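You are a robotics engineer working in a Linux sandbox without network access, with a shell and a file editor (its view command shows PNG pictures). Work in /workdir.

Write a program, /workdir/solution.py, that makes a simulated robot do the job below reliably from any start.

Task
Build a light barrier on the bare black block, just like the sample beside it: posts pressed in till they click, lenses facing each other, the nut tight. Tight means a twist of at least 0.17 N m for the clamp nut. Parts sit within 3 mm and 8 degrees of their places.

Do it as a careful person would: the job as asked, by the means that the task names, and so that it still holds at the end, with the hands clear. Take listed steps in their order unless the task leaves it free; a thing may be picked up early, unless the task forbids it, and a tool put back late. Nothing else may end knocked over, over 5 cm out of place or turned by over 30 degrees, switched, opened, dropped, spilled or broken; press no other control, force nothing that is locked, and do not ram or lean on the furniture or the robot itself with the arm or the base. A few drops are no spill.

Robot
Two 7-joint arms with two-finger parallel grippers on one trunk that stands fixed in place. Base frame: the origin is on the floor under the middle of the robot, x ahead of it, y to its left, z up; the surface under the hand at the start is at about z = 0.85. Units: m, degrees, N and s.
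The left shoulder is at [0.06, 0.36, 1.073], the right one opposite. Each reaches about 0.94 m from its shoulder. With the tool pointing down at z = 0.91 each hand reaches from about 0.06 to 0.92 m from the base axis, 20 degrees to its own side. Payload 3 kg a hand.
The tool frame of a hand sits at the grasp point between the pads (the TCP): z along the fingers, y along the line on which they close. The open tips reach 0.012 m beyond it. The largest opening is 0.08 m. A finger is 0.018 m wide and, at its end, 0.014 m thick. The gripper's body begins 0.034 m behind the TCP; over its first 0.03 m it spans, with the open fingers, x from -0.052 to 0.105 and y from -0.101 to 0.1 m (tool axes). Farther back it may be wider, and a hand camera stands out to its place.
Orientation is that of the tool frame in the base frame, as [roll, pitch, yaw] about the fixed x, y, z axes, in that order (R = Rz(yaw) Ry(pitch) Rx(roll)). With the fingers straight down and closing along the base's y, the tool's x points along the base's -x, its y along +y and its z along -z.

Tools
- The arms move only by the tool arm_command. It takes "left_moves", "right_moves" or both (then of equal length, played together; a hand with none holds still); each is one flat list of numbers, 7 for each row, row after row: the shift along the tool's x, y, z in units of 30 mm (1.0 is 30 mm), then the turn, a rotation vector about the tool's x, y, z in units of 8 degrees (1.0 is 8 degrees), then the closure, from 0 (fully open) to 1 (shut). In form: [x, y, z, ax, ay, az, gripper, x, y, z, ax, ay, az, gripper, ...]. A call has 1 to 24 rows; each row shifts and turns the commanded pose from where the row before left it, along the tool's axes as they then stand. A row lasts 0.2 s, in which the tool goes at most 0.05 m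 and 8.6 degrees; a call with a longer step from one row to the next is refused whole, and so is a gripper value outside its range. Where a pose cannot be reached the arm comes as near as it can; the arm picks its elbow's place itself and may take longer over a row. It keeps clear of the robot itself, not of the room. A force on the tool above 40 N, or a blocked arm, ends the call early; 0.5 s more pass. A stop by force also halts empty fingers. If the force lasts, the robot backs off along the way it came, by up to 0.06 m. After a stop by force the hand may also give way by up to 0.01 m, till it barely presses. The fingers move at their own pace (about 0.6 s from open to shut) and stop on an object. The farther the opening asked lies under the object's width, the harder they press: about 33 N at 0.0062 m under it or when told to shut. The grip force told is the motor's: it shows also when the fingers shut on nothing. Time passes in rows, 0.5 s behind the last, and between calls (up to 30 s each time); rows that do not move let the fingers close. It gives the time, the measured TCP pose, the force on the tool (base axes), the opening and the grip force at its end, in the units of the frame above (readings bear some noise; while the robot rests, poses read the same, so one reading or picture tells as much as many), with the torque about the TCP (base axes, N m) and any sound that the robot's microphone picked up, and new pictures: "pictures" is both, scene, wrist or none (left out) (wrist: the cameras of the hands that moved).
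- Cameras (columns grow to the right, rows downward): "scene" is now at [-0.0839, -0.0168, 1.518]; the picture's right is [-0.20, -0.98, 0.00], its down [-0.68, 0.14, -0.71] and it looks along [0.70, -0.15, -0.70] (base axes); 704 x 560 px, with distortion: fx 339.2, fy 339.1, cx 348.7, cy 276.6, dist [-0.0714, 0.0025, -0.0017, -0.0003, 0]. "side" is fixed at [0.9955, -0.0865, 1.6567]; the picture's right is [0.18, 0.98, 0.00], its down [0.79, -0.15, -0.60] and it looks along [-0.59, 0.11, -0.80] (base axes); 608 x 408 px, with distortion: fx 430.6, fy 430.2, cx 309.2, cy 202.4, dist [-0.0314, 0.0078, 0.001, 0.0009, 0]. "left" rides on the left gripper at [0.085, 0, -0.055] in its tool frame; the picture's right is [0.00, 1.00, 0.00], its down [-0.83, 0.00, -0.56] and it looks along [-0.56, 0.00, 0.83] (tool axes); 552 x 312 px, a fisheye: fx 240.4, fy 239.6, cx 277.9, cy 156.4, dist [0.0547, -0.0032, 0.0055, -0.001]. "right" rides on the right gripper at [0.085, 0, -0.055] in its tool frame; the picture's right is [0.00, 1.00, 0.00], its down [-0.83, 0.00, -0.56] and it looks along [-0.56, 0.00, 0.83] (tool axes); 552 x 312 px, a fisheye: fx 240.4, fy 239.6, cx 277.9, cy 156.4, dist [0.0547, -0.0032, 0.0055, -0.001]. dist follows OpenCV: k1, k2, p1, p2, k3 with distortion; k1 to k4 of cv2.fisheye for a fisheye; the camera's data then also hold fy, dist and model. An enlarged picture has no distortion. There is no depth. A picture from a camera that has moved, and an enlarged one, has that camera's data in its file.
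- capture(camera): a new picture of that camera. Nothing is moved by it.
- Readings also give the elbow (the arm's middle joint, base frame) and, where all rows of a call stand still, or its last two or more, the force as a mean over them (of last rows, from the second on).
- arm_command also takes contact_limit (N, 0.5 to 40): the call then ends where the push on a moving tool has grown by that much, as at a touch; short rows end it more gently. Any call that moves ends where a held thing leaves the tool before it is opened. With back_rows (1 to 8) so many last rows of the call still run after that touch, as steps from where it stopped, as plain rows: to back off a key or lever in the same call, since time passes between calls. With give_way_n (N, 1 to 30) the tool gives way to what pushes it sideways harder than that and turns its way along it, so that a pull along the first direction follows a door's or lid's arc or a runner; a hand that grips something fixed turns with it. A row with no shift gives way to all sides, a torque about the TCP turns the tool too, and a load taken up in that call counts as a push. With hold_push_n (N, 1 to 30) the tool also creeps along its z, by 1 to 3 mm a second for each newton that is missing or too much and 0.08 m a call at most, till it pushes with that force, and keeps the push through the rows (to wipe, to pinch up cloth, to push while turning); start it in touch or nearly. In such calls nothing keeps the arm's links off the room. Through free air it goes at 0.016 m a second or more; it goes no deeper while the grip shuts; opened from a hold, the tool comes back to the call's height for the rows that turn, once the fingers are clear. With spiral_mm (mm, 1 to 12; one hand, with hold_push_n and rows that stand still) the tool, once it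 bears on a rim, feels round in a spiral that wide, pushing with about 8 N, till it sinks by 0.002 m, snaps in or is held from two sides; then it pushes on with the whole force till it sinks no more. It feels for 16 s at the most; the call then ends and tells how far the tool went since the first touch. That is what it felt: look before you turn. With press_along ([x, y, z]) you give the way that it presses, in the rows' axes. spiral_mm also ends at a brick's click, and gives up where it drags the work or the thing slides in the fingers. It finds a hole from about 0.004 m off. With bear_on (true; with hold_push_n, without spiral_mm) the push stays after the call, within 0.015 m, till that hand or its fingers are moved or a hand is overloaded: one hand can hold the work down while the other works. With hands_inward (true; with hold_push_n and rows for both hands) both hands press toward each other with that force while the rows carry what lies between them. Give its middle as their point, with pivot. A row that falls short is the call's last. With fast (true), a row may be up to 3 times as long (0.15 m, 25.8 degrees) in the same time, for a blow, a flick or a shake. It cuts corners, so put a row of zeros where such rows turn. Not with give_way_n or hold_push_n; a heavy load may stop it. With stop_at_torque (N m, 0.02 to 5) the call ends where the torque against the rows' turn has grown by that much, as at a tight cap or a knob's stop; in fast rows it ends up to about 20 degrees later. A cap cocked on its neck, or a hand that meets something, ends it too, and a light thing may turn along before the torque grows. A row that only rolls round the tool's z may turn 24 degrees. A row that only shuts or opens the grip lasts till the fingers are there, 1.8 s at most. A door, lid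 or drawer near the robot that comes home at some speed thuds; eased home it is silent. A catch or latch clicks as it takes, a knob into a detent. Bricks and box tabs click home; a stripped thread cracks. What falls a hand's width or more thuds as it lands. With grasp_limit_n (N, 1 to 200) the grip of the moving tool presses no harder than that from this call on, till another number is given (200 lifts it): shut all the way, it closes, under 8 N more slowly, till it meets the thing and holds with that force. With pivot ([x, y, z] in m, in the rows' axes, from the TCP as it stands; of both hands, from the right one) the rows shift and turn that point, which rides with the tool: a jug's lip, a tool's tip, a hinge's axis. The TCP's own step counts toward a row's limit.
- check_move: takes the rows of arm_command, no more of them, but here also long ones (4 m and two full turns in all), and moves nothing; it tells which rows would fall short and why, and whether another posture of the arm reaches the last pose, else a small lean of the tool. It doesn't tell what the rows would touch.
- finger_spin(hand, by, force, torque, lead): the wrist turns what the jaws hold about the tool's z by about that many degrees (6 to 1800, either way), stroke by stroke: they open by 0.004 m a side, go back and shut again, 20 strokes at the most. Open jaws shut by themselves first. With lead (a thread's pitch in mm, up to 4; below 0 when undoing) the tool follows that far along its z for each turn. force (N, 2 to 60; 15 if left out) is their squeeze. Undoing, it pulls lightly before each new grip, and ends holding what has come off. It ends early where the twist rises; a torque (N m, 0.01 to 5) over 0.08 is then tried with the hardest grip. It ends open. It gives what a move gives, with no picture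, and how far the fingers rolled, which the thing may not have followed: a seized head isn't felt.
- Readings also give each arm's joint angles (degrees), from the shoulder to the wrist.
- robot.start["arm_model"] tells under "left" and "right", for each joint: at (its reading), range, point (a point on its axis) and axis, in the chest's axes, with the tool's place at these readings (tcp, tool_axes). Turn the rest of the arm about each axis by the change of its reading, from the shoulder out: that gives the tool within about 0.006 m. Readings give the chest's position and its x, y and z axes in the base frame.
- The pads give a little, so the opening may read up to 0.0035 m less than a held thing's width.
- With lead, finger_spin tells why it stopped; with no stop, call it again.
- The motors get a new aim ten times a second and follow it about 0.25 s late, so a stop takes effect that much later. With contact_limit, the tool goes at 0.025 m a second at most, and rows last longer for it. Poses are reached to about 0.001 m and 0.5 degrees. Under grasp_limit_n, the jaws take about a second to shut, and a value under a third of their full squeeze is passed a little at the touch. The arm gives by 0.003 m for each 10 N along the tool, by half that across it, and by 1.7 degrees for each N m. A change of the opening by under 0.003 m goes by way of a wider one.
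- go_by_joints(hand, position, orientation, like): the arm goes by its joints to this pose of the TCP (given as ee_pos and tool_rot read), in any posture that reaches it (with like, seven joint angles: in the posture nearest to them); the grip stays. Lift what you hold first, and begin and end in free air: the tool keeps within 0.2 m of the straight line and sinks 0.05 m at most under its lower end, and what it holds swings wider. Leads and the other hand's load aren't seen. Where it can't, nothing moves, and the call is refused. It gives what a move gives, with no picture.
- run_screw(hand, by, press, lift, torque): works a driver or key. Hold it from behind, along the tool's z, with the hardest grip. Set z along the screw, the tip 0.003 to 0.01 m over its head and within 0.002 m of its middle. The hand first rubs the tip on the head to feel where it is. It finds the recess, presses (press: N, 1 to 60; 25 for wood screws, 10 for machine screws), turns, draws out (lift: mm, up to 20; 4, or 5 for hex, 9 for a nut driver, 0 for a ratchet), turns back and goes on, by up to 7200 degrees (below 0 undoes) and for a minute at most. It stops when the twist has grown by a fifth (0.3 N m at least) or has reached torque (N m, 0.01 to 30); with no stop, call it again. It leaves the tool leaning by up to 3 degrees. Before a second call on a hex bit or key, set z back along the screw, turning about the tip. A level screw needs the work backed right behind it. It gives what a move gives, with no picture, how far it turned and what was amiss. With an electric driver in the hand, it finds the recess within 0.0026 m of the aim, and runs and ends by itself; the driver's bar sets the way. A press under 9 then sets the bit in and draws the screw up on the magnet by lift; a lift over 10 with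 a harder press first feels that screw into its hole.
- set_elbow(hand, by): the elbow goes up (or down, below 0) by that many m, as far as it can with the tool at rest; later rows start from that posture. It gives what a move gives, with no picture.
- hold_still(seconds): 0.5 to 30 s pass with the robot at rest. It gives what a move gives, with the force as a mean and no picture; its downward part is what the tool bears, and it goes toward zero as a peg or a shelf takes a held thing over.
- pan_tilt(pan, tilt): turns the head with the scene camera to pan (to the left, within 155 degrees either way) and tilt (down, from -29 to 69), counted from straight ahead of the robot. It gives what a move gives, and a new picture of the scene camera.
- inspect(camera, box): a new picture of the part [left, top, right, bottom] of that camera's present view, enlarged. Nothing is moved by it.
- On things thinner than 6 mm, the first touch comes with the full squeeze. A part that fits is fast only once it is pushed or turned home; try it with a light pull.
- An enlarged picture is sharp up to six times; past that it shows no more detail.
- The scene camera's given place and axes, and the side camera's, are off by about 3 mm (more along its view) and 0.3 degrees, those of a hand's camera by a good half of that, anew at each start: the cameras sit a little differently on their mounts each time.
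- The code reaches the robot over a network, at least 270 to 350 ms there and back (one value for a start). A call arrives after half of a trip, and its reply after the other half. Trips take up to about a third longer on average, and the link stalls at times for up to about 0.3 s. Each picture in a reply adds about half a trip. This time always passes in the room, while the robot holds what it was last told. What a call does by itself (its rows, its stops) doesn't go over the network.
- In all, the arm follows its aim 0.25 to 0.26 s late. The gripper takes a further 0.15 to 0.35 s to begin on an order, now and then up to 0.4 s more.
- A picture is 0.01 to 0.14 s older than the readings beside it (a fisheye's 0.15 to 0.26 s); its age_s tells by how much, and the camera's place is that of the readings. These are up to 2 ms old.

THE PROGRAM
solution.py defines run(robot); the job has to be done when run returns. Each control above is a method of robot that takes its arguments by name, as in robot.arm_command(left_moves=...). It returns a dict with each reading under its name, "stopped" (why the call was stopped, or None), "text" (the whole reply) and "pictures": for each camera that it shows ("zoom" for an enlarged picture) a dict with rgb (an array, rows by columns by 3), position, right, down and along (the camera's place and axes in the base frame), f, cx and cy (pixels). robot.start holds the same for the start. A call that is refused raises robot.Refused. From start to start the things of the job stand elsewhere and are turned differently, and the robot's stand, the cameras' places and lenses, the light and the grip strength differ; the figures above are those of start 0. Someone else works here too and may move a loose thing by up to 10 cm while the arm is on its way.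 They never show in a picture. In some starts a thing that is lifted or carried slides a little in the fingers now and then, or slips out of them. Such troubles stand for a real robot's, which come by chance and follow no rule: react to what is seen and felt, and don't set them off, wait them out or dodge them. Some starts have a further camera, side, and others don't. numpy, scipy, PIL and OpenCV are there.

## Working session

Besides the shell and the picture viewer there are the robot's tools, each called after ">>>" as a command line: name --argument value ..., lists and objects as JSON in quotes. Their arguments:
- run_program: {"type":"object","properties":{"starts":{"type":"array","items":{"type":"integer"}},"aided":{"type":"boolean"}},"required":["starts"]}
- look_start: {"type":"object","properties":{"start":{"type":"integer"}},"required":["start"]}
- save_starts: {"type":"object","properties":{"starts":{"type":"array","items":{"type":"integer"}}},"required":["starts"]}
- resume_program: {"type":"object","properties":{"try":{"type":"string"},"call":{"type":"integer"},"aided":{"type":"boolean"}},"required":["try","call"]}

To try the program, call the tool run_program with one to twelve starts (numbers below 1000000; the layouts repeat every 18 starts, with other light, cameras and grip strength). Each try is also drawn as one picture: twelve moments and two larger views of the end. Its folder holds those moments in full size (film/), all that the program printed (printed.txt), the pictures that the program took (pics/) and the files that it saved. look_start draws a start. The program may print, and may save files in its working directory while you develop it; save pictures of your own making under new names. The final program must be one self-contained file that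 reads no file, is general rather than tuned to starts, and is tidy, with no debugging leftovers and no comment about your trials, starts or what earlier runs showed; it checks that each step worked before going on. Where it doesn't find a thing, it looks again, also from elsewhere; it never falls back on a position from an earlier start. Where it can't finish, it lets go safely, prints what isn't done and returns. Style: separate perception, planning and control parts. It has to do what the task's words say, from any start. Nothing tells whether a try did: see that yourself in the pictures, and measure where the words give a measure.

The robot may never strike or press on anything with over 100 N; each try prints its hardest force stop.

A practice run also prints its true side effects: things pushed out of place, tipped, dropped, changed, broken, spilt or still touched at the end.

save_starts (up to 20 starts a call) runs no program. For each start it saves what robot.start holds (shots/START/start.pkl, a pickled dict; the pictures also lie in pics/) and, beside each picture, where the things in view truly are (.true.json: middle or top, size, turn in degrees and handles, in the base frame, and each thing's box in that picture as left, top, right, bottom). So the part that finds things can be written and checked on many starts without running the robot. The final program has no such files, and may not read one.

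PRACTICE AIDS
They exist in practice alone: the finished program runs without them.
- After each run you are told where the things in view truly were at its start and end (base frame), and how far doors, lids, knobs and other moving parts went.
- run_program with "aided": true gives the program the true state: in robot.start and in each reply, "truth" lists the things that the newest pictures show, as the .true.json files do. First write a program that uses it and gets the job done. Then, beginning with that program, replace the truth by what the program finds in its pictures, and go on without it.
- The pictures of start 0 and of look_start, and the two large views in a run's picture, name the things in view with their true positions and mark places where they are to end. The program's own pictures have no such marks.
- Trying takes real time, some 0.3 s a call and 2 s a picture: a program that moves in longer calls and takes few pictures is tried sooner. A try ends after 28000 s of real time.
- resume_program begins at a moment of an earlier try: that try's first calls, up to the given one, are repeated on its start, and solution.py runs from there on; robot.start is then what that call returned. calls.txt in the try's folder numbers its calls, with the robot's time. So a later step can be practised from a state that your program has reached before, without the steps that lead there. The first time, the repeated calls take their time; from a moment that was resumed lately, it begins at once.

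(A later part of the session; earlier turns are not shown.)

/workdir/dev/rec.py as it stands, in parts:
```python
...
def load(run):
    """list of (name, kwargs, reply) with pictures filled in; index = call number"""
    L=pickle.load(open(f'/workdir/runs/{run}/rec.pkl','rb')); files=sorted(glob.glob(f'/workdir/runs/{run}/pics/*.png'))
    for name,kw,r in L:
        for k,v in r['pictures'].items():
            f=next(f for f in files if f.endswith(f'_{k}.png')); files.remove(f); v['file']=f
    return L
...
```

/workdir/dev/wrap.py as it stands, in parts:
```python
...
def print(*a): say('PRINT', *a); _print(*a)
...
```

>>> run_program --starts '[2,3,6,4,10,15,16,9]' --aided true

```text
start 2: the program ran to its end; ended at 651 s after 353 calls; force stops 0; side effects: none; picture: runs/020_start2/film.png
truly, at the start (base frame, m): barrier block middle [0.496, 0.136, 0.884], turned -50.0 degrees; sender head middle [0.403, -0.027, 0.86], turned -175.0 degrees; receiver head middle [0.441, 0.078, 0.86], turned -106.0 degrees; fibre amplifier middle [0.302, 0.062, 0.859], turned 132.0 degrees; clamp strap middle [0.471, -0.04, 0.854], turned -140.0 degrees; acrylic post middle [0.618, 0.068, 0.888], turned -50.0 degrees; acrylic post middle [0.648, 0.031, 0.888], turned -50.0 degrees; clamp nut middle [0.541, 0.028, 0.857], turned -124.0 degrees; controller power switch middle [0.629, 0.417, 0.973], turned to 18.0 degrees (shut -18.0, open 18.0); zero button middle [0.697, 0.343, 0.959], slid to -0.0 (shut 0.0, open 0.003); gate cable plug middle [0.582, 0.349, 0.878], turned -45.0 degrees; seat cable plug middle [0.63, 0.301, 0.878], turned -45.0 degrees; bulb test button middle [0.742, 0.297, 0.959], slid to -0.0 (shut 0.0, open 0.003);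 sample barrier middle [0.363, 0.234, 0.9], turned -21.0 degrees; holder cable plug middle [0.678, 0.253, 0.878], turned -45.0 degrees; post holder middle [0.633, 0.05, 0.86], turned -50.0 degrees
truly, at the end (base frame, m): barrier block middle [0.496, 0.136, 0.884], turned -50.0 degrees; sender head middle [0.489, 0.178, 0.94], turned -50.0 degrees; receiver head middle [0.536, 0.122, 0.94], turned 130.0 degrees; fibre amplifier middle [0.467, 0.143, 0.887], turned -50.0 degrees; clamp strap middle [0.495, 0.109, 0.9], turned -49.0 degrees; acrylic post middle [0.487, 0.181, 0.909], turned -50.0 degrees; acrylic post middle [0.538, 0.12, 0.909], turned -49.0 degrees; clamp nut middle [0.493, 0.111, 0.912], turned -139.0 degrees; controller power switch middle [0.629, 0.417, 0.973], turned to 18.0 degrees (shut -18.0, open 18.0); sample barrier middle [0.363, 0.234, 0.9], turned -21.0 degrees; gate cable plug middle [0.582, 0.349, 0.878], turned -45.0 degrees; zero button middle [0.697, 0.343, 0.959], slid to -0.0 (shut 0.0, open 0.003); seat cable plug middle [0.63, 0.301, 0.878], turned -45.0 degrees; bulb test button middle [0.742, 0.297, 0.959], slid to -0.0 (shut 0.0, open 0.003)
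truly, parts that move: controller power switch turns from -18 (shut) to 18 (open) degrees: 18 at the start, 18 to 18 on the way, 18 at the end; zero button slides from 0 (shut) to 3 (open) mm: -0 at the start, -0 to -0 on the way, -0 at the end; bulb test button slides from 0 (shut) to 3 (open) mm: -0 at the start, -0 to -0 on the way, -0 at the end
Trying again: the sender head has to be taken hold of anew.
Trying again: the sender head has to be taken hold of anew.
The light barrier is built.
t 651.1 calls 353

start 3: the program ran to its end; ended at 586 s after 266 calls; force stops 0; side effects: none; picture: runs/020_start3/film.png
truly, at the start (base frame, m): barrier block middle [0.565, 0.08, 0.884], turned 149.0 degrees; sender head middle [0.731, -0.115, 0.86], turned -90.0 degrees; receiver head middle [0.667, -0.194, 0.86], turned 42.0 degrees; fibre amplifier middle [0.562, -0.153, 0.859], turned 110.0 degrees; clamp strap middle [0.395, 0.031, 0.854], turned 17.0 degrees; acrylic post middle [0.601, -0.043, 0.888], turned -46.0 degrees; acrylic post middle [0.634, -0.077, 0.888], turned -46.0 degrees; clamp nut middle [0.514, -0.014, 0.857], turned -82.0 degrees; controller power switch middle [0.699, 0.346, 0.973], turned to 18.0 degrees (shut -18.0, open 18.0); zero button middle [0.767, 0.273, 0.959], slid to -0.0 (shut 0.0, open 0.003); gate cable plug middle [0.653, 0.279, 0.878], turned -45.0 degrees; bulb test button middle [0.813, 0.227, 0.959], slid to -0.0 (shut 0.0, open 0.003); seat cable plug middle [0.701, 0.231, 0.878], turned -45.0 degrees; holder cable plug middle [0.748, 0.183, 0.878], turned -45.0 degrees; sample barrier middle [0.461, 0.205, 0.9], turned -53.0 degrees; post holder middle [0.617, -0.06, 0.86], turned -46.0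 degrees
truly, at the end (base frame, m): barrier block middle [0.565, 0.08, 0.884], turned 149.0 degrees; sender head middle [0.731, -0.115, 0.86], turned -90.0 degrees; receiver head middle [0.667, -0.194, 0.86], turned 42.0 degrees; fibre amplifier middle [0.595, 0.083, 0.887], turned 149.0 degrees; clamp strap middle [0.556, 0.106, 0.9], turned 148.0 degrees; acrylic post middle [0.601, -0.043, 0.888], turned -46.0 degrees; acrylic post middle [0.634, -0.077, 0.888], turned -46.0 degrees; clamp nut middle [0.165, 0.034, 0.053], turned 92.0 degrees; sample barrier middle [0.461, 0.205, 0.9], turned -53.0 degrees; controller power switch middle [0.699, 0.346, 0.973], turned to 18.0 degrees (shut -18.0, open 18.0); gate cable plug middle [0.653, 0.279, 0.878], turned -45.0 degrees
truly, parts that move: controller power switch turns from -18 (shut) to 18 (open) degrees: 18 at the start, 18 to 18 on the way, 18 at the end; zero button slides from 0 (shut) to 3 (open) mm: -0 at the start, -0 to -0 on the way, -0 at the end; bulb test button slides from 0 (shut) to 3 (open) mm: -0 at the start, -0 to -0 on the way, -0 at the end
Trying again: the clamp nut slipped out of the fingers.
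Trying again: the right arm cannot take the clamp nut that way.
Trying again: the right arm cannot take the clamp nut that way.
Trying again: the right arm cannot take the clamp nut that way.
Trying again: the right arm cannot take the clamp nut that way.
Trying again: the right arm cannot take the clamp nut that way.
Trying again: the right arm cannot take the clamp nut that way.
Trying again: the right arm cannot take the clamp nut that way.
Trying again: the clamp nut is not seen in its seat.
Giving up: the clamp nut does not show clearly.
Not done: the clamp nut is not in its place; the post is not in its place; the post is not in its place; the sender head is not in its place; the receiver head is not in its place; the nut is not tight.
t 585.5 calls 266

start 6: the program ran to its end; ended at 650 s after 340 calls; force stops 0; side effects: none; picture: runs/020_start6/film.png
truly, at the start (base frame, m): barrier block middle [0.677, 0.075, 0.884], turned -54.0 degrees; sender head middle [0.701, -0.082, 0.86], turned -69.0 degrees; receiver head middle [0.851, -0.073, 0.86], turned 9.0 degrees; fibre amplifier middle [0.485, -0.001, 0.859], turned 111.0 degrees; clamp strap middle [0.659, -0.143, 0.854], turned 164.0 degrees; acrylic post middle [0.735, -0.038, 0.888], turned -48.0 degrees; acrylic post middle [0.767, -0.074, 0.888], turned -48.0 degrees; clamp nut middle [0.629, -0.03, 0.857], turned 173.0 degrees; controller power switch middle [0.805, 0.382, 0.973], turned to 18.0 degrees (shut -18.0, open 18.0); sample barrier middle [0.551, 0.049, 0.9], turned -45.0 degrees; zero button middle [0.873, 0.308, 0.959], slid to -0.0 (shut 0.0, open 0.003); gate cable plug middle [0.759, 0.314, 0.878], turned -45.0 degrees; seat cable plug middle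 [0.807, 0.266, 0.878], turned -45.0 degrees; bulb test button middle [0.919, 0.262, 0.959], slid to -0.0 (shut 0.0, open 0.003); holder cable plug middle [0.854, 0.218, 0.878], turned -45.0 degrees; post holder middle [0.751, -0.056, 0.86], turned -48.0 degrees
truly, at the end (base frame, m): barrier block middle [0.676, 0.075, 0.884], turned -55.0 degrees; sender head middle [0.673, 0.117, 0.94], turned -55.0 degrees; receiver head middle [0.715, 0.058, 0.94], turned 125.0 degrees; fibre amplifier middle [0.648, 0.085, 0.887], turned -55.0 degrees; clamp strap middle [0.673, 0.047, 0.9], turned -55.0 degrees; acrylic post middle [0.671, 0.12, 0.909], turned -55.0 degrees; acrylic post middle [0.717, 0.055, 0.909], turned -55.0 degrees; clamp nut middle [0.672, 0.051, 0.912], turned 178.0 degrees
truly, parts that move: controller power switch turns from -18 (shut) to 18 (open) degrees: 18 at the start, 18 to 18 on the way, 18 at the end; zero button slides from 0 (shut) to 3 (open) mm: -0 at the start, -0 to -0 on the way, -0 at the end; bulb test button slides from 0 (shut) to 3 (open) mm: -0 at the start, -0 to -0 on the way, -0 at the end; sprung fixture plate slides from 0 (shut) to 4 (open) mm: -0 at the start, -0 to -0 on the way, -0 at the end
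The light barrier is built.
t 649.7 calls 340

start 4: the program ran to its end; ended at 589 s after 328 calls; force stops 0; side effects: none; picture: runs/020_start4/film.png
truly, at the start (base frame, m): barrier block middle [0.629, 0.042, 0.884], turned -43.0 degrees; sender head middle [0.669, -0.109, 0.86], turned 103.0 degrees; receiver head middle [0.633, -0.071, 0.86], turned -102.0 degrees; fibre amplifier middle [0.554, -0.023, 0.859], turned -58.0 degrees; clamp strap middle [0.777, -0.146, 0.854], turned 134.0 degrees; acrylic post middle [0.761, -0.062, 0.888], turned -45.0 degrees; acrylic post middle [0.795, -0.096, 0.888], turned -45.0 degrees; clamp nut middle [0.492, -0.037, 0.857], turned -17.0 degrees; controller power switch middle [0.77, 0.346, 0.973], turned to 18.0 degrees (shut -18.0, open 18.0); zero button middle [0.838, 0.273, 0.959], slid to -0.0 (shut 0.0, open 0.003); gate cable plug middle [0.724, 0.279, 0.878], turned -45.0 degrees; bulb test button middle [0.884, 0.227, 0.959], slid to -0.0 (shut 0.0, open 0.003); seat cable plug middle [0.771, 0.231, 0.878], turned -45.0 degrees; holder cable plug middle [0.819, 0.183, 0.878], turned -45.0 degrees; sample barrier middle [0.477, 0.125, 0.9], turned -38.0 degrees
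truly, at the end (base frame, m): barrier block middle [0.629, 0.042, 0.884], turned -44.0 degrees; sender head middle [0.618, 0.082, 0.94], turned -44.0 degrees; receiver head middle [0.67, 0.032, 0.94], turned 136.0 degrees; fibre amplifier middle [0.598, 0.045, 0.887], turned -44.0 degrees; clamp strap middle [0.631, 0.014, 0.9], turned -44.0 degrees; acrylic post middle [0.615, 0.085, 0.908], turned -44.0 degrees; acrylic post middle [0.673, 0.03, 0.909], turned -44.0 degrees; clamp nut middle [0.628, 0.017, 0.912], turned -44.0 degrees; sample barrier middle [0.477, 0.125, 0.9], turned -38.0 degrees
truly, parts that move: controller power switch turns from -18 (shut) to 18 (open) degrees: 18 at the start, 18 to 18 on the way, 18 at the end; zero button slides from 0 (shut) to 3 (open) mm: -0 at the start, -0 to -0 on the way, -0 at the end; bulb test button slides from 0 (shut) to 3 (open) mm: -0 at the start, -0 to -0 on the way, -0 at the end; sprung fixture plate slides from 0 (shut) to 4 (open) mm: -0 at the start, -0 to -0 on the way, -0 at the end
The light barrier is built.
t 589.1 calls 328

start 10: the program ran to its end; ended at 1190 s after 643 calls; force stops 0; side effects: none; picture: runs/020_start10/film.png
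truly, at the start (base frame, m): barrier block middle [0.573, 0.123, 0.884], turned -137.0 degrees; sender head middle [0.805, -0.103, 0.86], turned 84.0 degrees; receiver head middle [0.623, -0.068, 0.86], turned -100.0 degrees; fibre amplifier middle [0.519, -0.058, 0.859], turned 51.0 degrees; clamp strap middle [0.609, 0.006, 0.854], turned 119.0 degrees; acrylic post middle [0.738, 0.014, 0.888], turned -84.0 degrees; acrylic post middle [0.743, -0.034, 0.888], turned -84.0 degrees; clamp nut middle [0.479, 0.037, 0.857], turned -29.0 degrees; controller power switch middle [0.735, 0.381, 0.973], turned to 18.0 degrees (shut -18.0, open 18.0); zero button middle [0.803, 0.308, 0.959], slid to -0.0 (shut 0.0, open 0.003); gate cable plug middle [0.688, 0.314, 0.878], turned -45.0 degrees; seat cable plug middle [0.736, 0.266, 0.878], turned -45.0 degrees; bulb test button middle [0.849, 0.262, 0.959], slid to -0.0 (shut 0.0, open 0.003); holder cable plug middle [0.784, 0.218, 0.878], turned -45.0 degrees; sample barrier middle [0.463, 0.217, 0.9], turned -37.0 degrees; post holder middle [0.741, -0.01, 0.86], turned -84.0 degrees
truly, at the end (base frame, m): barrier block middle [0.572, 0.123, 0.884], turned -138.0 degrees; sender head middle [0.613, 0.131, 0.94], turned -138.0 degrees; receiver head middle [0.56, 0.082, 0.94], turned 42.0 degrees; fibre amplifier middle [0.577, 0.153, 0.887], turned -138.0 degrees; clamp strap middle [0.544, 0.123, 0.9], turned -138.0 degrees; acrylic post middle [0.616, 0.134, 0.909], turned -138.0 degrees; acrylic post middle [0.557, 0.08, 0.909], turned -138.0 degrees; clamp nut middle [0.547, 0.125, 0.912], turned -32.0 degrees; sample barrier middle [0.463, 0.217, 0.9], turned -37.0 degrees; controller power switch middle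 [0.735, 0.381, 0.973], turned to 18.0 degrees (shut -18.0, open 18.0); gate cable plug middle [0.688, 0.314, 0.878], turned -45.0 degrees
truly, parts that move: controller power switch turns from -18 (shut) to 18 (open) degrees: 18 at the start, 18 to 18 on the way, 18 at the end; zero button slides from 0 (shut) to 3 (open) mm: -0 at the start, -0 to -0 on the way, -0 at the end; bulb test button slides from 0 (shut) to 3 (open) mm: -0 at the start, -0 to -0 on the way, -0 at the end; sprung fixture plate slides from 0 (shut) to 4 (open) mm: -0 at the start, -0 to -0 on the way, -0 at the end
Trying again: the receiver head slipped out of the fingers.
Trying again: the nut does not get tight.
Trying again: the nut does not get tight.
Trying again: the nut does not get tight.
Trying again: the nut does not get tight.
Trying again: the nut does not get tight.
Trying again: the nut does not get tight.
The light barrier is built.
t 1189.6 calls 643

start 15: the program ran to its end; ended at 623 s after 320 calls; force stops 0; side effects: none; picture: runs/020_start15/film.png
truly, at the start (base frame, m): barrier block middle [0.51, 0.142, 0.884], turned -38.0 degrees; sender head middle [0.359, 0.062, 0.86], turned 125.0 degrees; receiver head middle [0.591, 0.031, 0.86], turned -168.0 degrees; fibre amplifier middle [0.38, 0.003, 0.859], turned 108.0 degrees; clamp strap middle [0.426, 0.078, 0.854], turned -9.0 degrees; acrylic post middle [0.474, 0.025, 0.888], turned -37.0 degrees; acrylic post middle [0.513, -0.004, 0.888], turned -37.0 degrees; clamp nut middle [0.453, -0.053, 0.857], turned 74.0 degrees; controller power switch middle [0.629, 0.417, 0.973], turned to 18.0 degrees (shut -18.0, open 18.0); zero button middle [0.696, 0.343, 0.959],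 slid to -0.0 (shut 0.0, open 0.003); gate cable plug middle [0.582, 0.349, 0.878], turned -45.0 degrees; seat cable plug middle [0.63, 0.301, 0.878], turned -45.0 degrees; bulb test button middle [0.742, 0.297, 0.959], slid to -0.0 (shut 0.0, open 0.003); holder cable plug middle [0.678, 0.254, 0.878], turned -45.0 degrees; sample barrier middle [0.341, 0.221, 0.9], turned -57.0 degrees; post holder middle [0.493, 0.01, 0.86], turned -37.0 degrees
truly, at the end (base frame, m): barrier block middle [0.509, 0.141, 0.884], turned -39.0 degrees; sender head middle [0.494, 0.181, 0.94], turned -39.0 degrees; receiver head middle [0.551, 0.135, 0.94], turned 142.0 degrees; fibre amplifier middle [0.479, 0.142, 0.887], turned -39.0 degrees; clamp strap middle [0.514, 0.114, 0.9], turned -39.0 degrees; acrylic post middle [0.554, 0.133, 0.909], turned -39.0 degrees; acrylic post middle [0.492, 0.183, 0.908], turned -39.0 degrees; clamp nut middle [0.511, 0.116, 0.912], turned -3.0 degrees; controller power switch middle [0.629, 0.417, 0.973], turned to 18.0 degrees (shut -18.0, open 18.0); sample barrier middle [0.341, 0.221, 0.9], turned -57.0 degrees; gate cable plug middle [0.582, 0.349, 0.878], turned -45.0 degrees; zero button middle [0.696, 0.343, 0.959], slid to -0.0 (shut 0.0, open 0.003); seat cable plug middle [0.63, 0.301, 0.878], turned -45.0 degrees
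truly, parts that move: controller power switch turns from -18 (shut) to 18 (open) degrees: 18 at the start, 18 to 18 on the way, 18 at the end; zero button slides from 0 (shut) to 3 (open) mm: -0 at the start, -0 to -0 on the way, -0 at the end; bulb test button slides from 0 (shut) to 3 (open) mm: -0 at the start, -0 to -0 on the way, -0 at the end
Trying again: the amplifier is not where it was.
Trying again: the clamp strap is not seen in its seat.
Trying again: the sender head has to be taken hold of anew.
The light barrier is built.
t 622.7 calls 320

start 16: the program ran to its end; ended at 566 s after 136 calls; force stops 0; side effects: none; picture: runs/020_start16/film.png
truly, at the start (base frame, m): barrier block middle [0.563, -0.03, 0.884], turned -146.0 degrees; sender head middle [0.443, -0.083, 0.86], turned 180.0 degrees; receiver head middle [0.552, -0.16, 0.86], turned -110.0 degrees; fibre amplifier middle [0.436, -0.012, 0.859], turned 141.0 degrees; clamp strap middle [0.596, -0.241, 0.854], turned 120.0 degrees; acrylic post middle [0.7, -0.063, 0.888], turned -52.0 degrees; acrylic post middle [0.73, -0.101, 0.888], turned -52.0 degrees; clamp nut middle [0.631, -0.15, 0.857], turned -18.0 degrees; controller power switch middle [0.735, 0.311, 0.973], turned to 18.0 degrees (shut -18.0, open 18.0); sample barrier middle [0.459, 0.104, 0.9], turned -58.0 degrees; zero button middle [0.802, 0.237, 0.959], slid to -0.0 (shut 0.0, open 0.003); gate cable plug middle [0.688, 0.243, 0.878], turned -45.0 degrees; seat cable plug middle [0.736, 0.195, 0.878], turned -45.0 degrees; bulb test button middle [0.848, 0.191, 0.959], slid to -0.0 (shut 0.0, open 0.003); holder cable plug middle [0.784, 0.148, 0.878], turned -45.0 degrees; post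 holder middle [0.715, -0.082, 0.86], turned -52.0 degrees
truly, at the end (base frame, m): barrier block middle [0.563, -0.03, 0.884], turned -146.0 degrees; sender head middle [0.443, -0.083, 0.86], turned 180.0 degrees; receiver head middle [0.552, -0.16, 0.86], turned -110.0 degrees; fibre amplifier middle [0.639, -0.206, 0.859], turned 0.0 degrees; clamp strap middle [0.596, -0.241, 0.854], turned 120.0 degrees; acrylic post middle [0.7, -0.063, 0.888], turned -52.0 degrees; acrylic post middle [0.73, -0.101, 0.888], turned -52.0 degrees; clamp nut middle [0.631, -0.15, 0.857], turned -18.0 degrees; controller power switch middle [0.735, 0.311, 0.973], turned to 18.0 degrees (shut -18.0, open 18.0); sample barrier middle [0.459, 0.104, 0.9], turned -58.0 degrees
truly, parts that move: controller power switch turns from -18 (shut) to 18 (open) degrees: 18 at the start, 18 to 18 on the way, 18 at the end; zero button slides from 0 (shut) to 3 (open) mm: -0 at the start, -0 to -0 on the way, -0 at the end; bulb test button slides from 0 (shut) to 3 (open) mm: -0 at the start, -0 to -0 on the way, -0 at the end
Trying again: the right arm cannot take the amplifier that way.
Trying again: the right arm cannot take the amplifier that way.
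Trying again: the right arm cannot take the amplifier that way.
Trying again: the right arm cannot take the amplifier that way.
Trying again: the right arm cannot take the amplifier that way.
Trying again: the right arm cannot take the amplifier that way.
Trying again: the right arm cannot take the amplifier that way.
Trying again: the amplifier slipped out of the fingers.
Trying again: the right arm cannot take the amplifier that way.
Giving up: the right arm cannot take the amplifier that way.
Not done: the amplifier is not in its place; the clamp strap is not in its place; the clamp nut is not in its place; the post is not in its place; the post is not in its place; the sender head is not in its place; the receiver head is not in its place; the nut is not tight.
t 565.2 calls 136

start 9: the program ran to its end; ended at 602 s after 323 calls; force stops 0; side effects: none; picture: runs/020_start9/film.png
truly, at the start (base frame, m): barrier block middle [0.664, 0.133, 0.884], turned -45.0 degrees; sender head middle [0.629, 0.003, 0.86], turned -44.0 degrees; receiver head middle [0.509, 0.102, 0.86], turned -103.0 degrees; fibre amplifier middle [0.513, 0.176, 0.859], turned -70.0 degrees; clamp strap middle [0.723, -0.05, 0.854], turned -39.0 degrees; acrylic post middle [0.738, 0.03, 0.888], turned -13.0 degrees; acrylic post middle [0.785, 0.019, 0.888], turned -13.0 degrees; clamp nut middle [0.574, 0.05, 0.857], turned -50.0 degrees; sample barrier middle [0.565, 0.281, 0.9], turned -35.0 degrees; controller power switch middle [0.805, 0.452, 0.973], turned to 18.0 degrees (shut -18.0, open 18.0); gate cable plug middle [0.759, 0.385, 0.878], turned -45.0 degrees; zero button middle [0.873, 0.379, 0.959], slid to -0.0 (shut 0.0, open 0.003);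 seat cable plug middle [0.807, 0.337, 0.878], turned -45.0 degrees; holder cable plug middle [0.854, 0.289, 0.878], turned -45.0 degrees; bulb test button middle [0.919, 0.333, 0.959], slid to -0.0 (shut 0.0, open 0.003); post holder middle [0.761, 0.024, 0.86], turned -13.0 degrees
truly, at the end (base frame, m): barrier block middle [0.664, 0.133, 0.884], turned -46.0 degrees; sender head middle [0.654, 0.175, 0.94], turned -45.0 degrees; receiver head middle [0.705, 0.122, 0.94], turned 135.0 degrees; fibre amplifier middle [0.633, 0.138, 0.887], turned -46.0 degrees; clamp strap middle [0.665, 0.106, 0.9], turned -46.0 degrees; acrylic post middle [0.651, 0.177, 0.909], turned -46.0 degrees; acrylic post middle [0.708, 0.12, 0.909], turned 134.0 degrees; clamp nut middle [0.663, 0.108, 0.912], turned -57.0 degrees; sample barrier middle [0.565, 0.281, 0.9], turned -35.0 degrees
truly, parts that move: controller power switch turns from -18 (shut) to 18 (open) degrees: 18 at the start, 18 to 18 on the way, 18 at the end; zero button slides from 0 (shut) to 3 (open) mm: -0 at the start, -0 to -0 on the way, -0 at the end; bulb test button slides from 0 (shut) to 3 (open) mm: -0 at the start, -0 to -0 on the way, -0 at the end
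The light barrier is built.
t 601.8 calls 323
```

```bash
cd /workdir
python3 dev/ev.py 020 | cut -c1-900; cat /tmp/p3.txt | cut -c1-170
```

```text
020_start2 |ampL p28.5 |strL p46.0 |nutL p60.7 |posR #185 off(0.7,-14.5,t0) pS27.9 |posL #207 off(0.9,-15.3,t0) pS27.9 |senL #233 <insert the sender head has to be taken hold of anew> #235 off(3.4,1.8,t10) |senL p80.8 #265 off(3.5,1.1,t9) #269 off(3.8,-0.9,t47) #269 <insert the sender head has to be taken hold of anew> |senR l-29 p80.4 |recR p80.2 T28:14 T28:7 The light barrier is built.
020_start3 |ampR p27.8 #48 off(2.1,0.1,t1) |strR p46.0 |nutR #91 DROP #91 <insert the clamp nut slipped out of the fingers> |nutR l22 t55 rel #117 off(0.9,-0.0,t103) |nutR #129 <pick the right arm cannot take the clamp nut that way> |nutR #139 <pick the right arm cannot take the clamp nut that way> |nutR #149 <pick the right arm cannot take the clamp nut that way> |nutR #158 <pick the right arm cannot take the clamp nut that way> |nutR #167 <pick the right arm cannot take the clamp nut that way> |nutR #176 <pick the right arm cannot take the clamp nut that way> |nutR #185 <pick the right arm cannot take the clamp nut that way> |nutL #208 off(2.9,-2.1,t79) p69.3 #213 off(3.4,-2.3,t82) p70.0 #222 off(5.5,-3.5,t83) #226 off(3.1,-4.4,t102) p63.1 #236 <insert the clamp nut is not seen in its seat> #263 <examine_part the clamp nut does not show clearly> Giving up: the clamp nut does not show c
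020_start4 |ampR l-22 p28.2 |strR l15 rel #70 off(0.9,-0.4,t7) |strR p46.1 |nutR #115 off(1.9,-2.3,t0) #117 off(2.1,-2.9,t12) p59.0 #123 off(1.1,-1.5,t0) |posR #216 off(0.6,-16.6,t0) pS28.1 |posR #235 off(1.0,-15.1,t0) pS28.2 |senR p80.0 |recR p80.3 T28:inf T28:10 The light barrier is built.
020_start6 |ampR l8 rel |ampR l-35 p28.1 |strR #86 off(0.3,0.4,t4) #88 off(0.1,-0.2,t0) p46.1 |nutR l22 #113 off(1.7,-1.0,t0) p60.8 |posR #210 off(1.0,-16.5,t0) pS28.1 |posR #229 off(0.4,-15.8,t0) pS27.9 |senR p80.4 |recR l15 p80.2 T28:19 T28:16 T28:17 T28:18 T25:16 T25:17 T22:1 The light barrier is built.
020_start9 |ampL p28.2 |strR p45.7 |nutR p61.0 |posL #200 off(1.6,-14.7,t0) pS27.9 |posL l-8 #221 off(0.4,-16.3,t0) pS27.7 |senL p80.5 |recL rel |recL p80.1 T28:25 T28:1 The light barrier is built.
020_start10 |ampL l-43 p28.5 |strL p46.7 |nutL p61.0 |posL #183 off(0.6,-16.1,t0) pS27.9 |posR #205 off(1.0,-15.5,t0) pS28.0 |senR p80.4 |recR #257 DROP #257 <insert the receiver head slipped out of the fingers> |recR p80.2 T28:inf T28:inf T28:inf T28:inf T25:15 T25:15 T22:15 T22:15 #347 <tighten_nut the nut does not get tight> T28:inf T28:inf T28:inf T28:inf T25:inf T25:inf T22:18 T22:18 #388 <tighten_nut the nut does not get tight> T28:inf T28:inf T28:inf T28:inf T25:21 T25:inf T22:21 T22:20 #432 <tighten_nut the nut does not get tight> T28:inf T28:inf T28:inf T28:inf T25:inf T25:inf T22:24 T22:25 #487 <tighten_nut the nut does not get tight> T28:inf T28:inf T28:inf T28:inf T25:inf T25:inf T22:25 T22:26 #531 <tighten_nut the nut does not get tight> T28:inf T28:inf T28:inf T28:inf T25:27 T25:inf T22:inf T22:inf #590 <tighten_nut the nut does not get tight> T28:inf T28:inf T28:inf T28:in
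020_start15 |ampL l15 #30 <recheck the amplifier is not where it was> |ampL l8 p28.1 |strL p46.1 #87 <insert the clamp strap is not seen in its seat> |nutL p61.3 |posL #198 off(1.7,-16.0,t0) pS28.0 |posL #220 off(0.8,-16.1,t0) pS27.8 |senL #244 <insert the sender head has to be taken hold of anew> #246 off(0.4,1.7,t10) |senL p80.0 |recL l-29 p80.0 T28:13 T28:5 The light barrier is built.
020_start16 |ampR l-22 #31 <pick the right arm cannot take the amplifier that way> |ampR l-22 #37 <pick the right arm cannot take the amplifier that way> |ampR l-22 #43 <pick the right arm cannot take the amplifier that way> |ampR rel |ampR l-35 #71 <pick the right arm cannot take the amplifier that way> |ampR l22 #77 <pick the right arm cannot take the amplifier that way> |ampR l-35 #84 <pick the right arm cannot take the amplifier that way> |ampR l22 #90 <pick the right arm cannot take the amplifier that way> |ampR rel #103 DROP #103 <mount the amplifier slipped out of the fingers> |ampR rel |ampR l-35 #127 <pick the right arm cannot take the amplifier that way> |ampR l22 #133 <pick the right arm cannot take the amplifier that way> Giving up: the right arm cannot take the amplifier tha Not done: the amplifier is not in its place; the clamp
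0 amp L4 | rap L3 | nut L3 | TL120 | pos L2 | pos R3 | sen R4 | rec R2 | TR-10 7.5s
1 amp L4 | rap R5 | nut R3 | TR-110 | pos R2 | pos R2 | sen R2 | rec R9 X REL>f0 | rec R3 | TR80 24.3s
2 amp L6 | rap L3 | nut L3 | TL100 | pos R3 | pos R1 | sen R3 | rec R6 | TR-90 12.4s
3 amp L3 | rap L3 | nut L3 | TL110 | pos L1 | pos L1 | sen R4 | rec R3 | TR60 6.1s
4 amp R12 l-22 | rap R7 | nut R3 | TR-110 | pos R2 | pos R2 | sen R3 | rec R4 | TR30 33.6s
5 amp R4 | rap R4 | nut R3 | TR-120 | pos R2 | pos R1 | sen R2 | rec R3 | TR-90 5.4s
6 amp L25 l15 X REL>f0 | amp R14 l-35 | rap R4 | nut R6 l8 | TR-120 | pos R3 | pos R2 | sen R4 | rec R7 l15 | TR-100 87.2s
7 amp L5 | rap L3 | nut L3 | TL100 | pos L2 | pos R5 l15 | sen R17 l-29 K REL>f0 | sen L4 | rec R6 REL>f0 | rec L4 | TR70 30.1s
8 amp L6 REL>f0 | amp L3 | rap L7 | nut L3 | TL100 | pos L2 | pos L1 | sen R5 REL>f0 | sen R3 | rec R9 l-22 | TR90 93.1s
9 amp L4 | rap L7 | nut L3 | TL100 | pos L2 | pos L4 l-8 | sen L5 | rec L5 REL>f0 | rec L3 | TL80 28.5s
10 amp L10 l-43 | rap L6 | nut L3 | TL130 | pos L2 | pos R2 | sen R4 | rec R3 | TR-10 16.3s
11 amp L3 | rap R5 | nut R3 | TR-110 | pos R1 | pos R1 | sen R6 l15 | rec R3 | TR-100 12.1s
12 amp L3 | rap L7 | nut L4 l8 | TL100 | pos R3 | pos R1 | sen R2 | rec R6 l-22 | TR50 27.8s
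13 amp L3 | rap L4 | nut L3 | TL100 | pos R3 | pos R1 | sen R5 l-8 | rec R2 | TR-120 8.8s
14 amp L4 | rap L3 | nut L4 | TL100 | pos R3 | pos R2 | sen R3 | rec R5 | TR80 7.6s
15 amp L10 l15 | rap L5 | nut L3 | TL100 | pos L2 | pos L1 | sen L4 | rec L7 l-29 | TL90 7.7s
16 amp L12 l-29 | rap L6 l8 | nut L3 | TL140 | pos L2 | pos R2 | sen R3 | rec R3 | TR-10 36.4s
17 amp L3 | rap L4 | nut L5 | TL100 | pos R3 | pos R3 | sen R9 X REL>f0 | sen R3 | rec R4 | TR60 44.0s
```

```bash
cd /workdir/dev && python3 - <<'E'
from off import *
for run in ('020_start3','020_start16'):
    L=load(run); n=0
    for i,(name,kw,r) in enumerate(L):
        if name=='check_move' and 'fall short' in r['text']:
            n+=1
            if n in(1,5,8): print(run,i,len(next(iter(kw.values())))//7,r['text'][:700])
E
grep -n "plan_step\|TROUBLE" ../runs/020_start16/log.txt | cut -c1-140; grep "twist_ag\|TROUB" ../runs/020_start10/log.txt | cut -c1-120 | tail -62 | awk 'NR<22 || NR>54'
```

```text
020_start3 129 5 right hand would fall short: row 4, 5 (row 4: joint 1 at its end (1 is at the shoulder); short by 0.025 m and 1.0 degrees; another posture of the arm reaches the last pose)
020_start3 167 5 right hand would fall short: row 4, 5 (row 4: joint 1 at its end (1 is at the shoulder); short by 0.026 m and 2.0 degrees; another posture of the arm reaches the last pose)
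020_start16 31 6 right hand would fall short: row 5, 6 (row 5: joint 1 at its end (1 is at the shoulder); short by 0.019 m and 10.0 degrees; another posture of the arm reaches the last pose)
020_start16 77 6 right hand would fall short: row 5, 6 (row 5: joint 1 at its end (1 is at the shoulder); short by 0.023 m and 9.0 degrees; another posture of the arm reaches the last pose)
020_start16 127 8 right hand would fall short: row 6, 7, 8 (row 6: joint 1 at its end (1 is at the shoulder); short by 0.037 m and 25.0 degrees; another posture of the arm reaches the last pose)
18:  63.3 #28 plan_step amplifier right cost 11.7 lean -22 tilt 22 at [-15.   -0.   25.5] 
20: 103.1 #31 TROUBLE pick the right arm cannot take the amplifier that way
24: 113.3 #35 plan_step amplifier right cost 14.6 lean -22 tilt 22 at [-15.   -0.   25.5] 
26: 146.1 #37 TROUBLE pick the right arm cannot take the amplifier that way
30: 156.0 #41 plan_step amplifier right cost 17.6 lean -22 tilt 22 at [-15.   -0.   25.5] 
32: 188.8 #43 TROUBLE pick the right arm cannot take the amplifier that way
36: 198.9 #47 plan_step amplifier right cost 18.5 lean 0 tilt 0 at [-4.5  4.  18. ] RELAY
46: 264.2 #68 plan_step amplifier right cost 9.2 lean -35 tilt 35 at [-4. -0. 23.] 
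48: 281.4 #71 TROUBLE pick the right arm cannot take the amplifier that way
52: 291.2 #75 plan_step amplifier right cost 10.2 lean 22 tilt 22 at [-15.    0.   25.5] 
54: 303.5 #77 TROUBLE pick the right arm cannot take the amplifier that way
58: 311.4 #81 plan_step amplifier right cost 12.2 lean -35 tilt 35 at [-4. -0. 23.] 
60: 350.4 #84 TROUBLE pick the right arm cannot take the amplifier that way
64: 360.2 #88 plan_step amplifier right cost 13.2 lean 22 tilt 22 at [-15.    0.   25.5] 
66: 393.4 #90 TROUBLE pick the right arm cannot take the amplifier that way
70: 401.3 #94 plan_step amplifier right cost 12.0 lean 0 tilt 0 at [ 0.  0. 15.] RELAY
75: 446.7 #103 TROUBLE mount the amplifier slipped out of the fingers
79: 455.6 #108 plan_step amplifier right cost 12.0 lean 0 tilt 0 at [ 0.  0. 15.] RELAY
88: 517.0 #125 plan_step amplifier right cost 9.4 lean -35 tilt 35 at [-4. -0. 23.] 
90: 530.9 #127 TROUBLE pick the right arm cannot take the amplifier that way
94: 540.6 #131 plan_step amplifier right cost 10.5 lean 22 tilt 22 at [-15.    0.   25.5] 
96: 558.8 #133 TROUBLE pick the right arm cannot take the amplifier that way
 468.3 #257 TROUBLE insert the receiver head slipped out of the fingers
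 542.0 #298 twist_against 0.28 -> inf wind 26 w22.8 nut [(0.912, 6.0)]
 557.6 #307 twist_against 0.28 -> inf wind 26 w22.8 nut [(0.912, 6.0)]
 569.8 #313 twist_against 0.28 -> inf wind 26 w22.8 nut [(0.912, 6.0)]
 580.1 #318 twist_against 0.28 -> inf wind 26 w22.8 nut [(0.912, 6.0)]
 593.1 #327 twist_against 0.25 -> 15 wind 5 w22.7 nut [(0.912, 6.0)]
 605.0 #336 twist_against 0.25 -> 15 wind 5 w22.7 nut [(0.912, 6.0)]
 613.0 #341 twist_against 0.22 -> 15 wind 4 w23.0 nut [(0.912, 6.0)]
 621.6 #346 twist_against 0.22 -> 15 wind 5 w23.0 nut [(0.912, 6.0)]
 623.0 #347 TROUBLE tighten_nut the nut does not get tight
 635.2 #352 twist_against 0.28 -> inf wind 26 w22.9 nut [(0.912, -18.0)]
 645.5 #357 twist_against 0.28 -> inf wind 26 w22.9 nut [(0.912, -18.0)]
 655.9 #362 twist_against 0.28 -> inf wind 26 w23.3 nut [(0.912, -18.0)]
 667.1 #367 twist_against 0.28 -> inf wind 26 w23.1 nut [(0.912, -18.0)]
 677.5 #372 twist_against 0.25 -> inf wind 26 w23.3 nut [(0.912, -18.0)]
 687.8 #376 twist_against 0.25 -> inf wind 26 w23.3 nut [(0.912, -18.0)]
 696.1 #380 twist_against 0.22 -> 18 wind 8 w22.8 nut [(0.912, -18.0)]
 706.4 #387 twist_against 0.22 -> 18 wind 8 w22.6 nut [(0.912, -18.0)]
 707.8 #388 TROUBLE tighten_nut the nut does not get tight
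 720.9 #393 twist_against 0.28 -> inf wind 26 w23.2 nut [(0.912, -21.0)]
 732.8 #399 twist_against 0.28 -> inf wind 26 w23.2 nut [(0.912, -21.0)]
1092.1 #590 TROUBLE tighten_nut the nut does not get tight
1105.8 #595 twist_against 0.28 -> inf wind 26 w23.3 nut [(0.912, -31.0)]
1120.9 #604 twist_against 0.28 -> inf wind 26 w23.1 nut [(0.912, -31.0)]
1132.3 #610 twist_against 0.28 -> inf wind 26 w23.1 nut [(0.912, -31.0)]
1147.1 #619 twist_against 0.28 -> inf wind 26 w22.7 nut [(0.912, -31.0)]
1158.2 #624 twist_against 0.25 -> inf wind 26 w23.0 nut [(0.912, -31.0)]
1169.9 #630 twist_against 0.25 -> inf wind 26 w23.1 nut [(0.912, -31.0)]
1179.5 #638 twist_against 0.22 -> 0 wind -10 w22.8 nut [(0.912, -31.0)]
```

```bash
cd /workdir/dev && python3 - <<'E'
from off import *
L=load('020_start3'); am=L[0][2]['arm_model']
for s in am:
    v=am[s]
    if isinstance(v,dict):
        for k,x in v.items(): print(s,k,x)
    else: print(s,v)
for run,a,b in (('020_start3',95,131),('020_start16',20,33)):
    L=load(run)
    for i in range(a,b):
        n,kw,r=L[i]
        if 'right_moves' in kw and n=='arm_command': print(i,len(kw['right_moves'])//7,r['right_ee_pos'],r['right_tool_rot'],r['right_joint angles'],r['right_elbow'])
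E
```

```text
left at [5.67, -1.0, -0.32, 107.44, -0.01, 73.55, 5.37]
left range [[-164.0, 164.0], [-99.0, 99.0], [-164.0, 164.0], [6.0, 174.0], [-164.0, 164.0], [-33.0, 179.0], [-209.0, 119.0]]
left point [[0.06, 0.36, 0.0], [0.06, 0.36, 0.0], [0.0545, 0.3605, 0.316], [0.1366, 0.3529, 0.3174], [0.5266, 0.3163, 0.2878], [0.5266, 0.3163, 0.2878], [0.6142, 0.3081, 0.1809]]
left axis [[0.0, 0.0, -1.0], [0.0988, 0.9951, 0.0], [0.0174, -0.0017, -0.9998], [0.0932, 0.9956, -0.0001], [-0.9549, 0.0894, 0.283], [0.0933, 0.9956, 0.0], [-0.0001, 0.0, 1.0]]
left slides [False, False, False, False, False, False, False]
left tcp [0.6142, 0.3081, 0.0809]
left tool_axes [[-1.0, -0.0003, -0.0001], [-0.0003, 1.0, 0.0], [0.0001, 0.0, -1.0]]
right at [5.44, -5.86, 5.57, 109.81, 0.59, 76.02, 10.81]
right range [[-164.0, 164.0], [-99.0, 99.0], [-164.0, 164.0], [6.0, 174.0], [-164.0, 164.0], [-33.0, 179.0], [-209.0, 119.0]]
right point [[0.06, -0.36, 0.0], [0.06, -0.36, 0.0], [0.0279, -0.3631, 0.3143], [0.1084, -0.3473, 0.3227], [0.4938, -0.2727, 0.31], [0.4938, -0.2727, 0.31], [0.5803, -0.2562, 0.203]]
right axis [[0.0, 0.0, 1.0], [-0.0948, 0.9955, 0.0], [-0.1016, -0.0097, 0.9948], [-0.1904, 0.9817, -0.0099], [0.9531, 0.1824, -0.2416], [-0.188, 0.9822, 0.0], [0.0, 0.0, -1.0]]
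right slides [False, False, False, False, False, False, False]
right tcp [0.5803, -0.2562, 0.103]
right tool_axes [[-1.0, -0.0004, 0.0], [-0.0004, 1.0, 0.0], [0.0, 0.0, -1.0]]
95 14 [0.5365, 0.0474, 0.9755] [-180.0, 0.3, 155.2] [72.1, 22.7, -34.6, 107.2, 15.2, 54.6, 55.5] [0.1611, -0.1985, 1.3367]
97 14 [0.359, -0.4315, 1.1477] [179.6, 0.3, -179.9] [43.9, -64.6, -38.3, 145.5, -33.9, 92.4, 23.2] [-0.0907, -0.5741, 1.2702]
100 11 [0.461, -0.0438, 0.9752] [179.9, 0.0, -106.4] [133.9, -12.0, -94.8, 132.2, -16.1, 47.9, -23.7] [0.1679, -0.356, 1.3801]
102 11 [0.4626, -0.0462, 0.9355] [-179.9, 0.1, 172.9] [147.4, -15.5, -109.5, 133.6, -21.9, 43.2, 60.6] [0.1936, -0.3553, 1.3714]
104 23 [0.4677, -0.0464, 0.8938] [-179.5, 22.2, -31.6] [136.5, -62.3, -100.0, 124.6, -47.3, 62.1, -84.0] [0.3246, -0.4979, 1.2079]
107 6 [0.4674, -0.0464, 0.8696] [-179.6, 22.1, -31.9] [137.9, -63.2, -103.2, 124.7, -49.3, 59.8, -83.7] [0.3285, -0.4934, 1.1998]
109 1 [0.4657, -0.0444, 0.8671] [-179.6, 22.1, -31.9] [138.3, -63.3, -103.5, 124.7, -49.5, 59.5, -83.4] [0.3334, -0.4924, 1.1973]
110 1 [0.4668, -0.0454, 0.8672] [-179.6, 22.1, -31.9] [138.2, -63.3, -103.5, 124.7, -49.5, 59.6, -83.6] [0.3325, -0.4951, 1.1982]
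111 1 [0.4659, -0.0446, 0.8672] [-179.6, 22.1, -31.8] [138.3, -63.2, -103.5, 124.7, -49.5, 59.5, -83.5] [0.3275, -0.4949, 1.1978]
112 1 [0.4673, -0.045, 0.867] [-179.6, 22.1, -31.9] [138.3, -63.3, -103.5, 124.5, -49.5, 59.6, -83.6] [0.3275, -0.4949, 1.1978]
113 1 [0.4662, -0.0449, 0.8673] [-179.6, 22.1, -31.9] [138.3, -63.2, -103.5, 124.7, -49.5, 59.5, -83.5] [0.3288, -0.496, 1.1979]
114 1 [0.4663, -0.0449, 0.8672] [-179.6, 22.1, -31.9] [138.3, -63.3, -103.5, 124.7, -49.5, 59.5, -83.5] [0.3288, -0.496, 1.1979]
115 6 [0.4659, -0.0449, 0.8923] [-179.6, 22.1, -31.9] [136.8, -62.1, -100.3, 124.8, -47.4, 61.7, -83.5] [0.3239, -0.4985, 1.2076]
116 14 [0.4531, -0.0319, 0.8919] [-179.6, -55.2, -30.2] [163.7, -49.4, -103.8, 133.9, -101.6, 97.6, -35.8] [0.3228, -0.3547, 1.2646]
118 4 [0.4537, -0.032, 0.8749] [-179.6, -55.1, -30.2] [163.6, -56.1, -103.8, 133.6, -106.2, 102.1, -35.7] [0.3457, -0.3603, 1.233]
119 1 [0.4536, -0.0322, 0.8748] [-179.6, -55.1, -30.2] [163.6, -56.0, -103.9, 133.6, -106.2, 102.1, -35.6] [0.3457, -0.3603, 1.233]
120 3 [0.4529, -0.0319, 0.9102] [-179.7, -55.0, -30.2] [160.6, -53.4, -98.9, 134.3, -102.9, 102.3, -38.1] [0.3295, -0.3717, 1.2521]
121 16 [0.4623, -0.0374, 0.9789] [-179.9, 0.0, -96.3] [138.0, -74.0, -80.8, 125.4, -71.8, 88.0, 0.7] [0.3383, -0.4993, 1.1708]
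123 14 [0.4562, -0.0392, 0.9358] [179.6, 0.3, 153.9] [136.7, -63.0, -89.0, 129.0, -68.3, 73.8, 109.1] [0.3207, -0.49, 1.2151]
125 24 [0.4595, -0.0408, 0.9352] [-179.6, -0.1, -15.5] [137.8, -80.4, -84.1, 127.8, -79.0, 88.4, -78.5] [0.3437, -0.5084, 1.1344]
126 5 [0.4592, -0.0409, 0.9356] [180.0, 0.0, 23.9] [138.2, -82.5, -83.3, 127.6, -80.0, 90.6, -117.6] [0.3442, -0.5064, 1.1241]
128 8 [0.4597, -0.0417, 0.8966] [-179.6, 10.1, -25.1] [136.8, -81.1, -90.3, 125.7, -73.3, 81.3, -73.9] [0.3454, -0.5168, 1.1198]
130 11 [0.4579, -0.0414, 0.976] [-179.7, 0.1, -96.3] [135.8, -66.5, -82.8, 127.2, -67.3, 81.3, -1.0] [0.3217, -0.5002, 1.2084]
23 14 [0.7128, -0.0824, 0.9708] [179.9, 0.0, -112.0] [161.4, -51.6, -119.7, 82.0, -45.3, 72.7, -22.4] [0.3426, -0.3802, 1.2369]
25 8 [0.4316, -0.0099, 0.9732] [-179.8, -0.1, -91.6] [137.7, -33.8, -90.4, 130.2, -41.7, 57.4, -15.6] [0.2444, -0.4174, 1.3346]
27 14 [0.4322, -0.01, 0.9327] [-180.0, 0.1, 18.4] [141.4, -55.7, -91.7, 129.2, -62.9, 67.9, -113.8] [0.3171, -0.4591, 1.2487]
29 24 [0.4405, -0.0159, 0.937] [179.8, -14.7, -140.2] [156.0, -32.0, -109.2, 120.3, -30.4, 67.8, 24.4] [0.2691, -0.3652, 1.3271]
30 14 [0.4433, -0.0208, 0.8965] [-179.9, -21.9, 140.6] [152.3, -28.1, -116.1, 131.1, -6.0, 42.3, 78.7] [0.256, -0.3807, 1.3362]
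32 21 [0.4327, -0.0105, 0.9736] [-179.9, 0.1, -91.5] [137.6, -35.7, -90.1, 129.9, -43.3, 58.4, -14.8] [0.2518, -0.4235, 1.3315]
```

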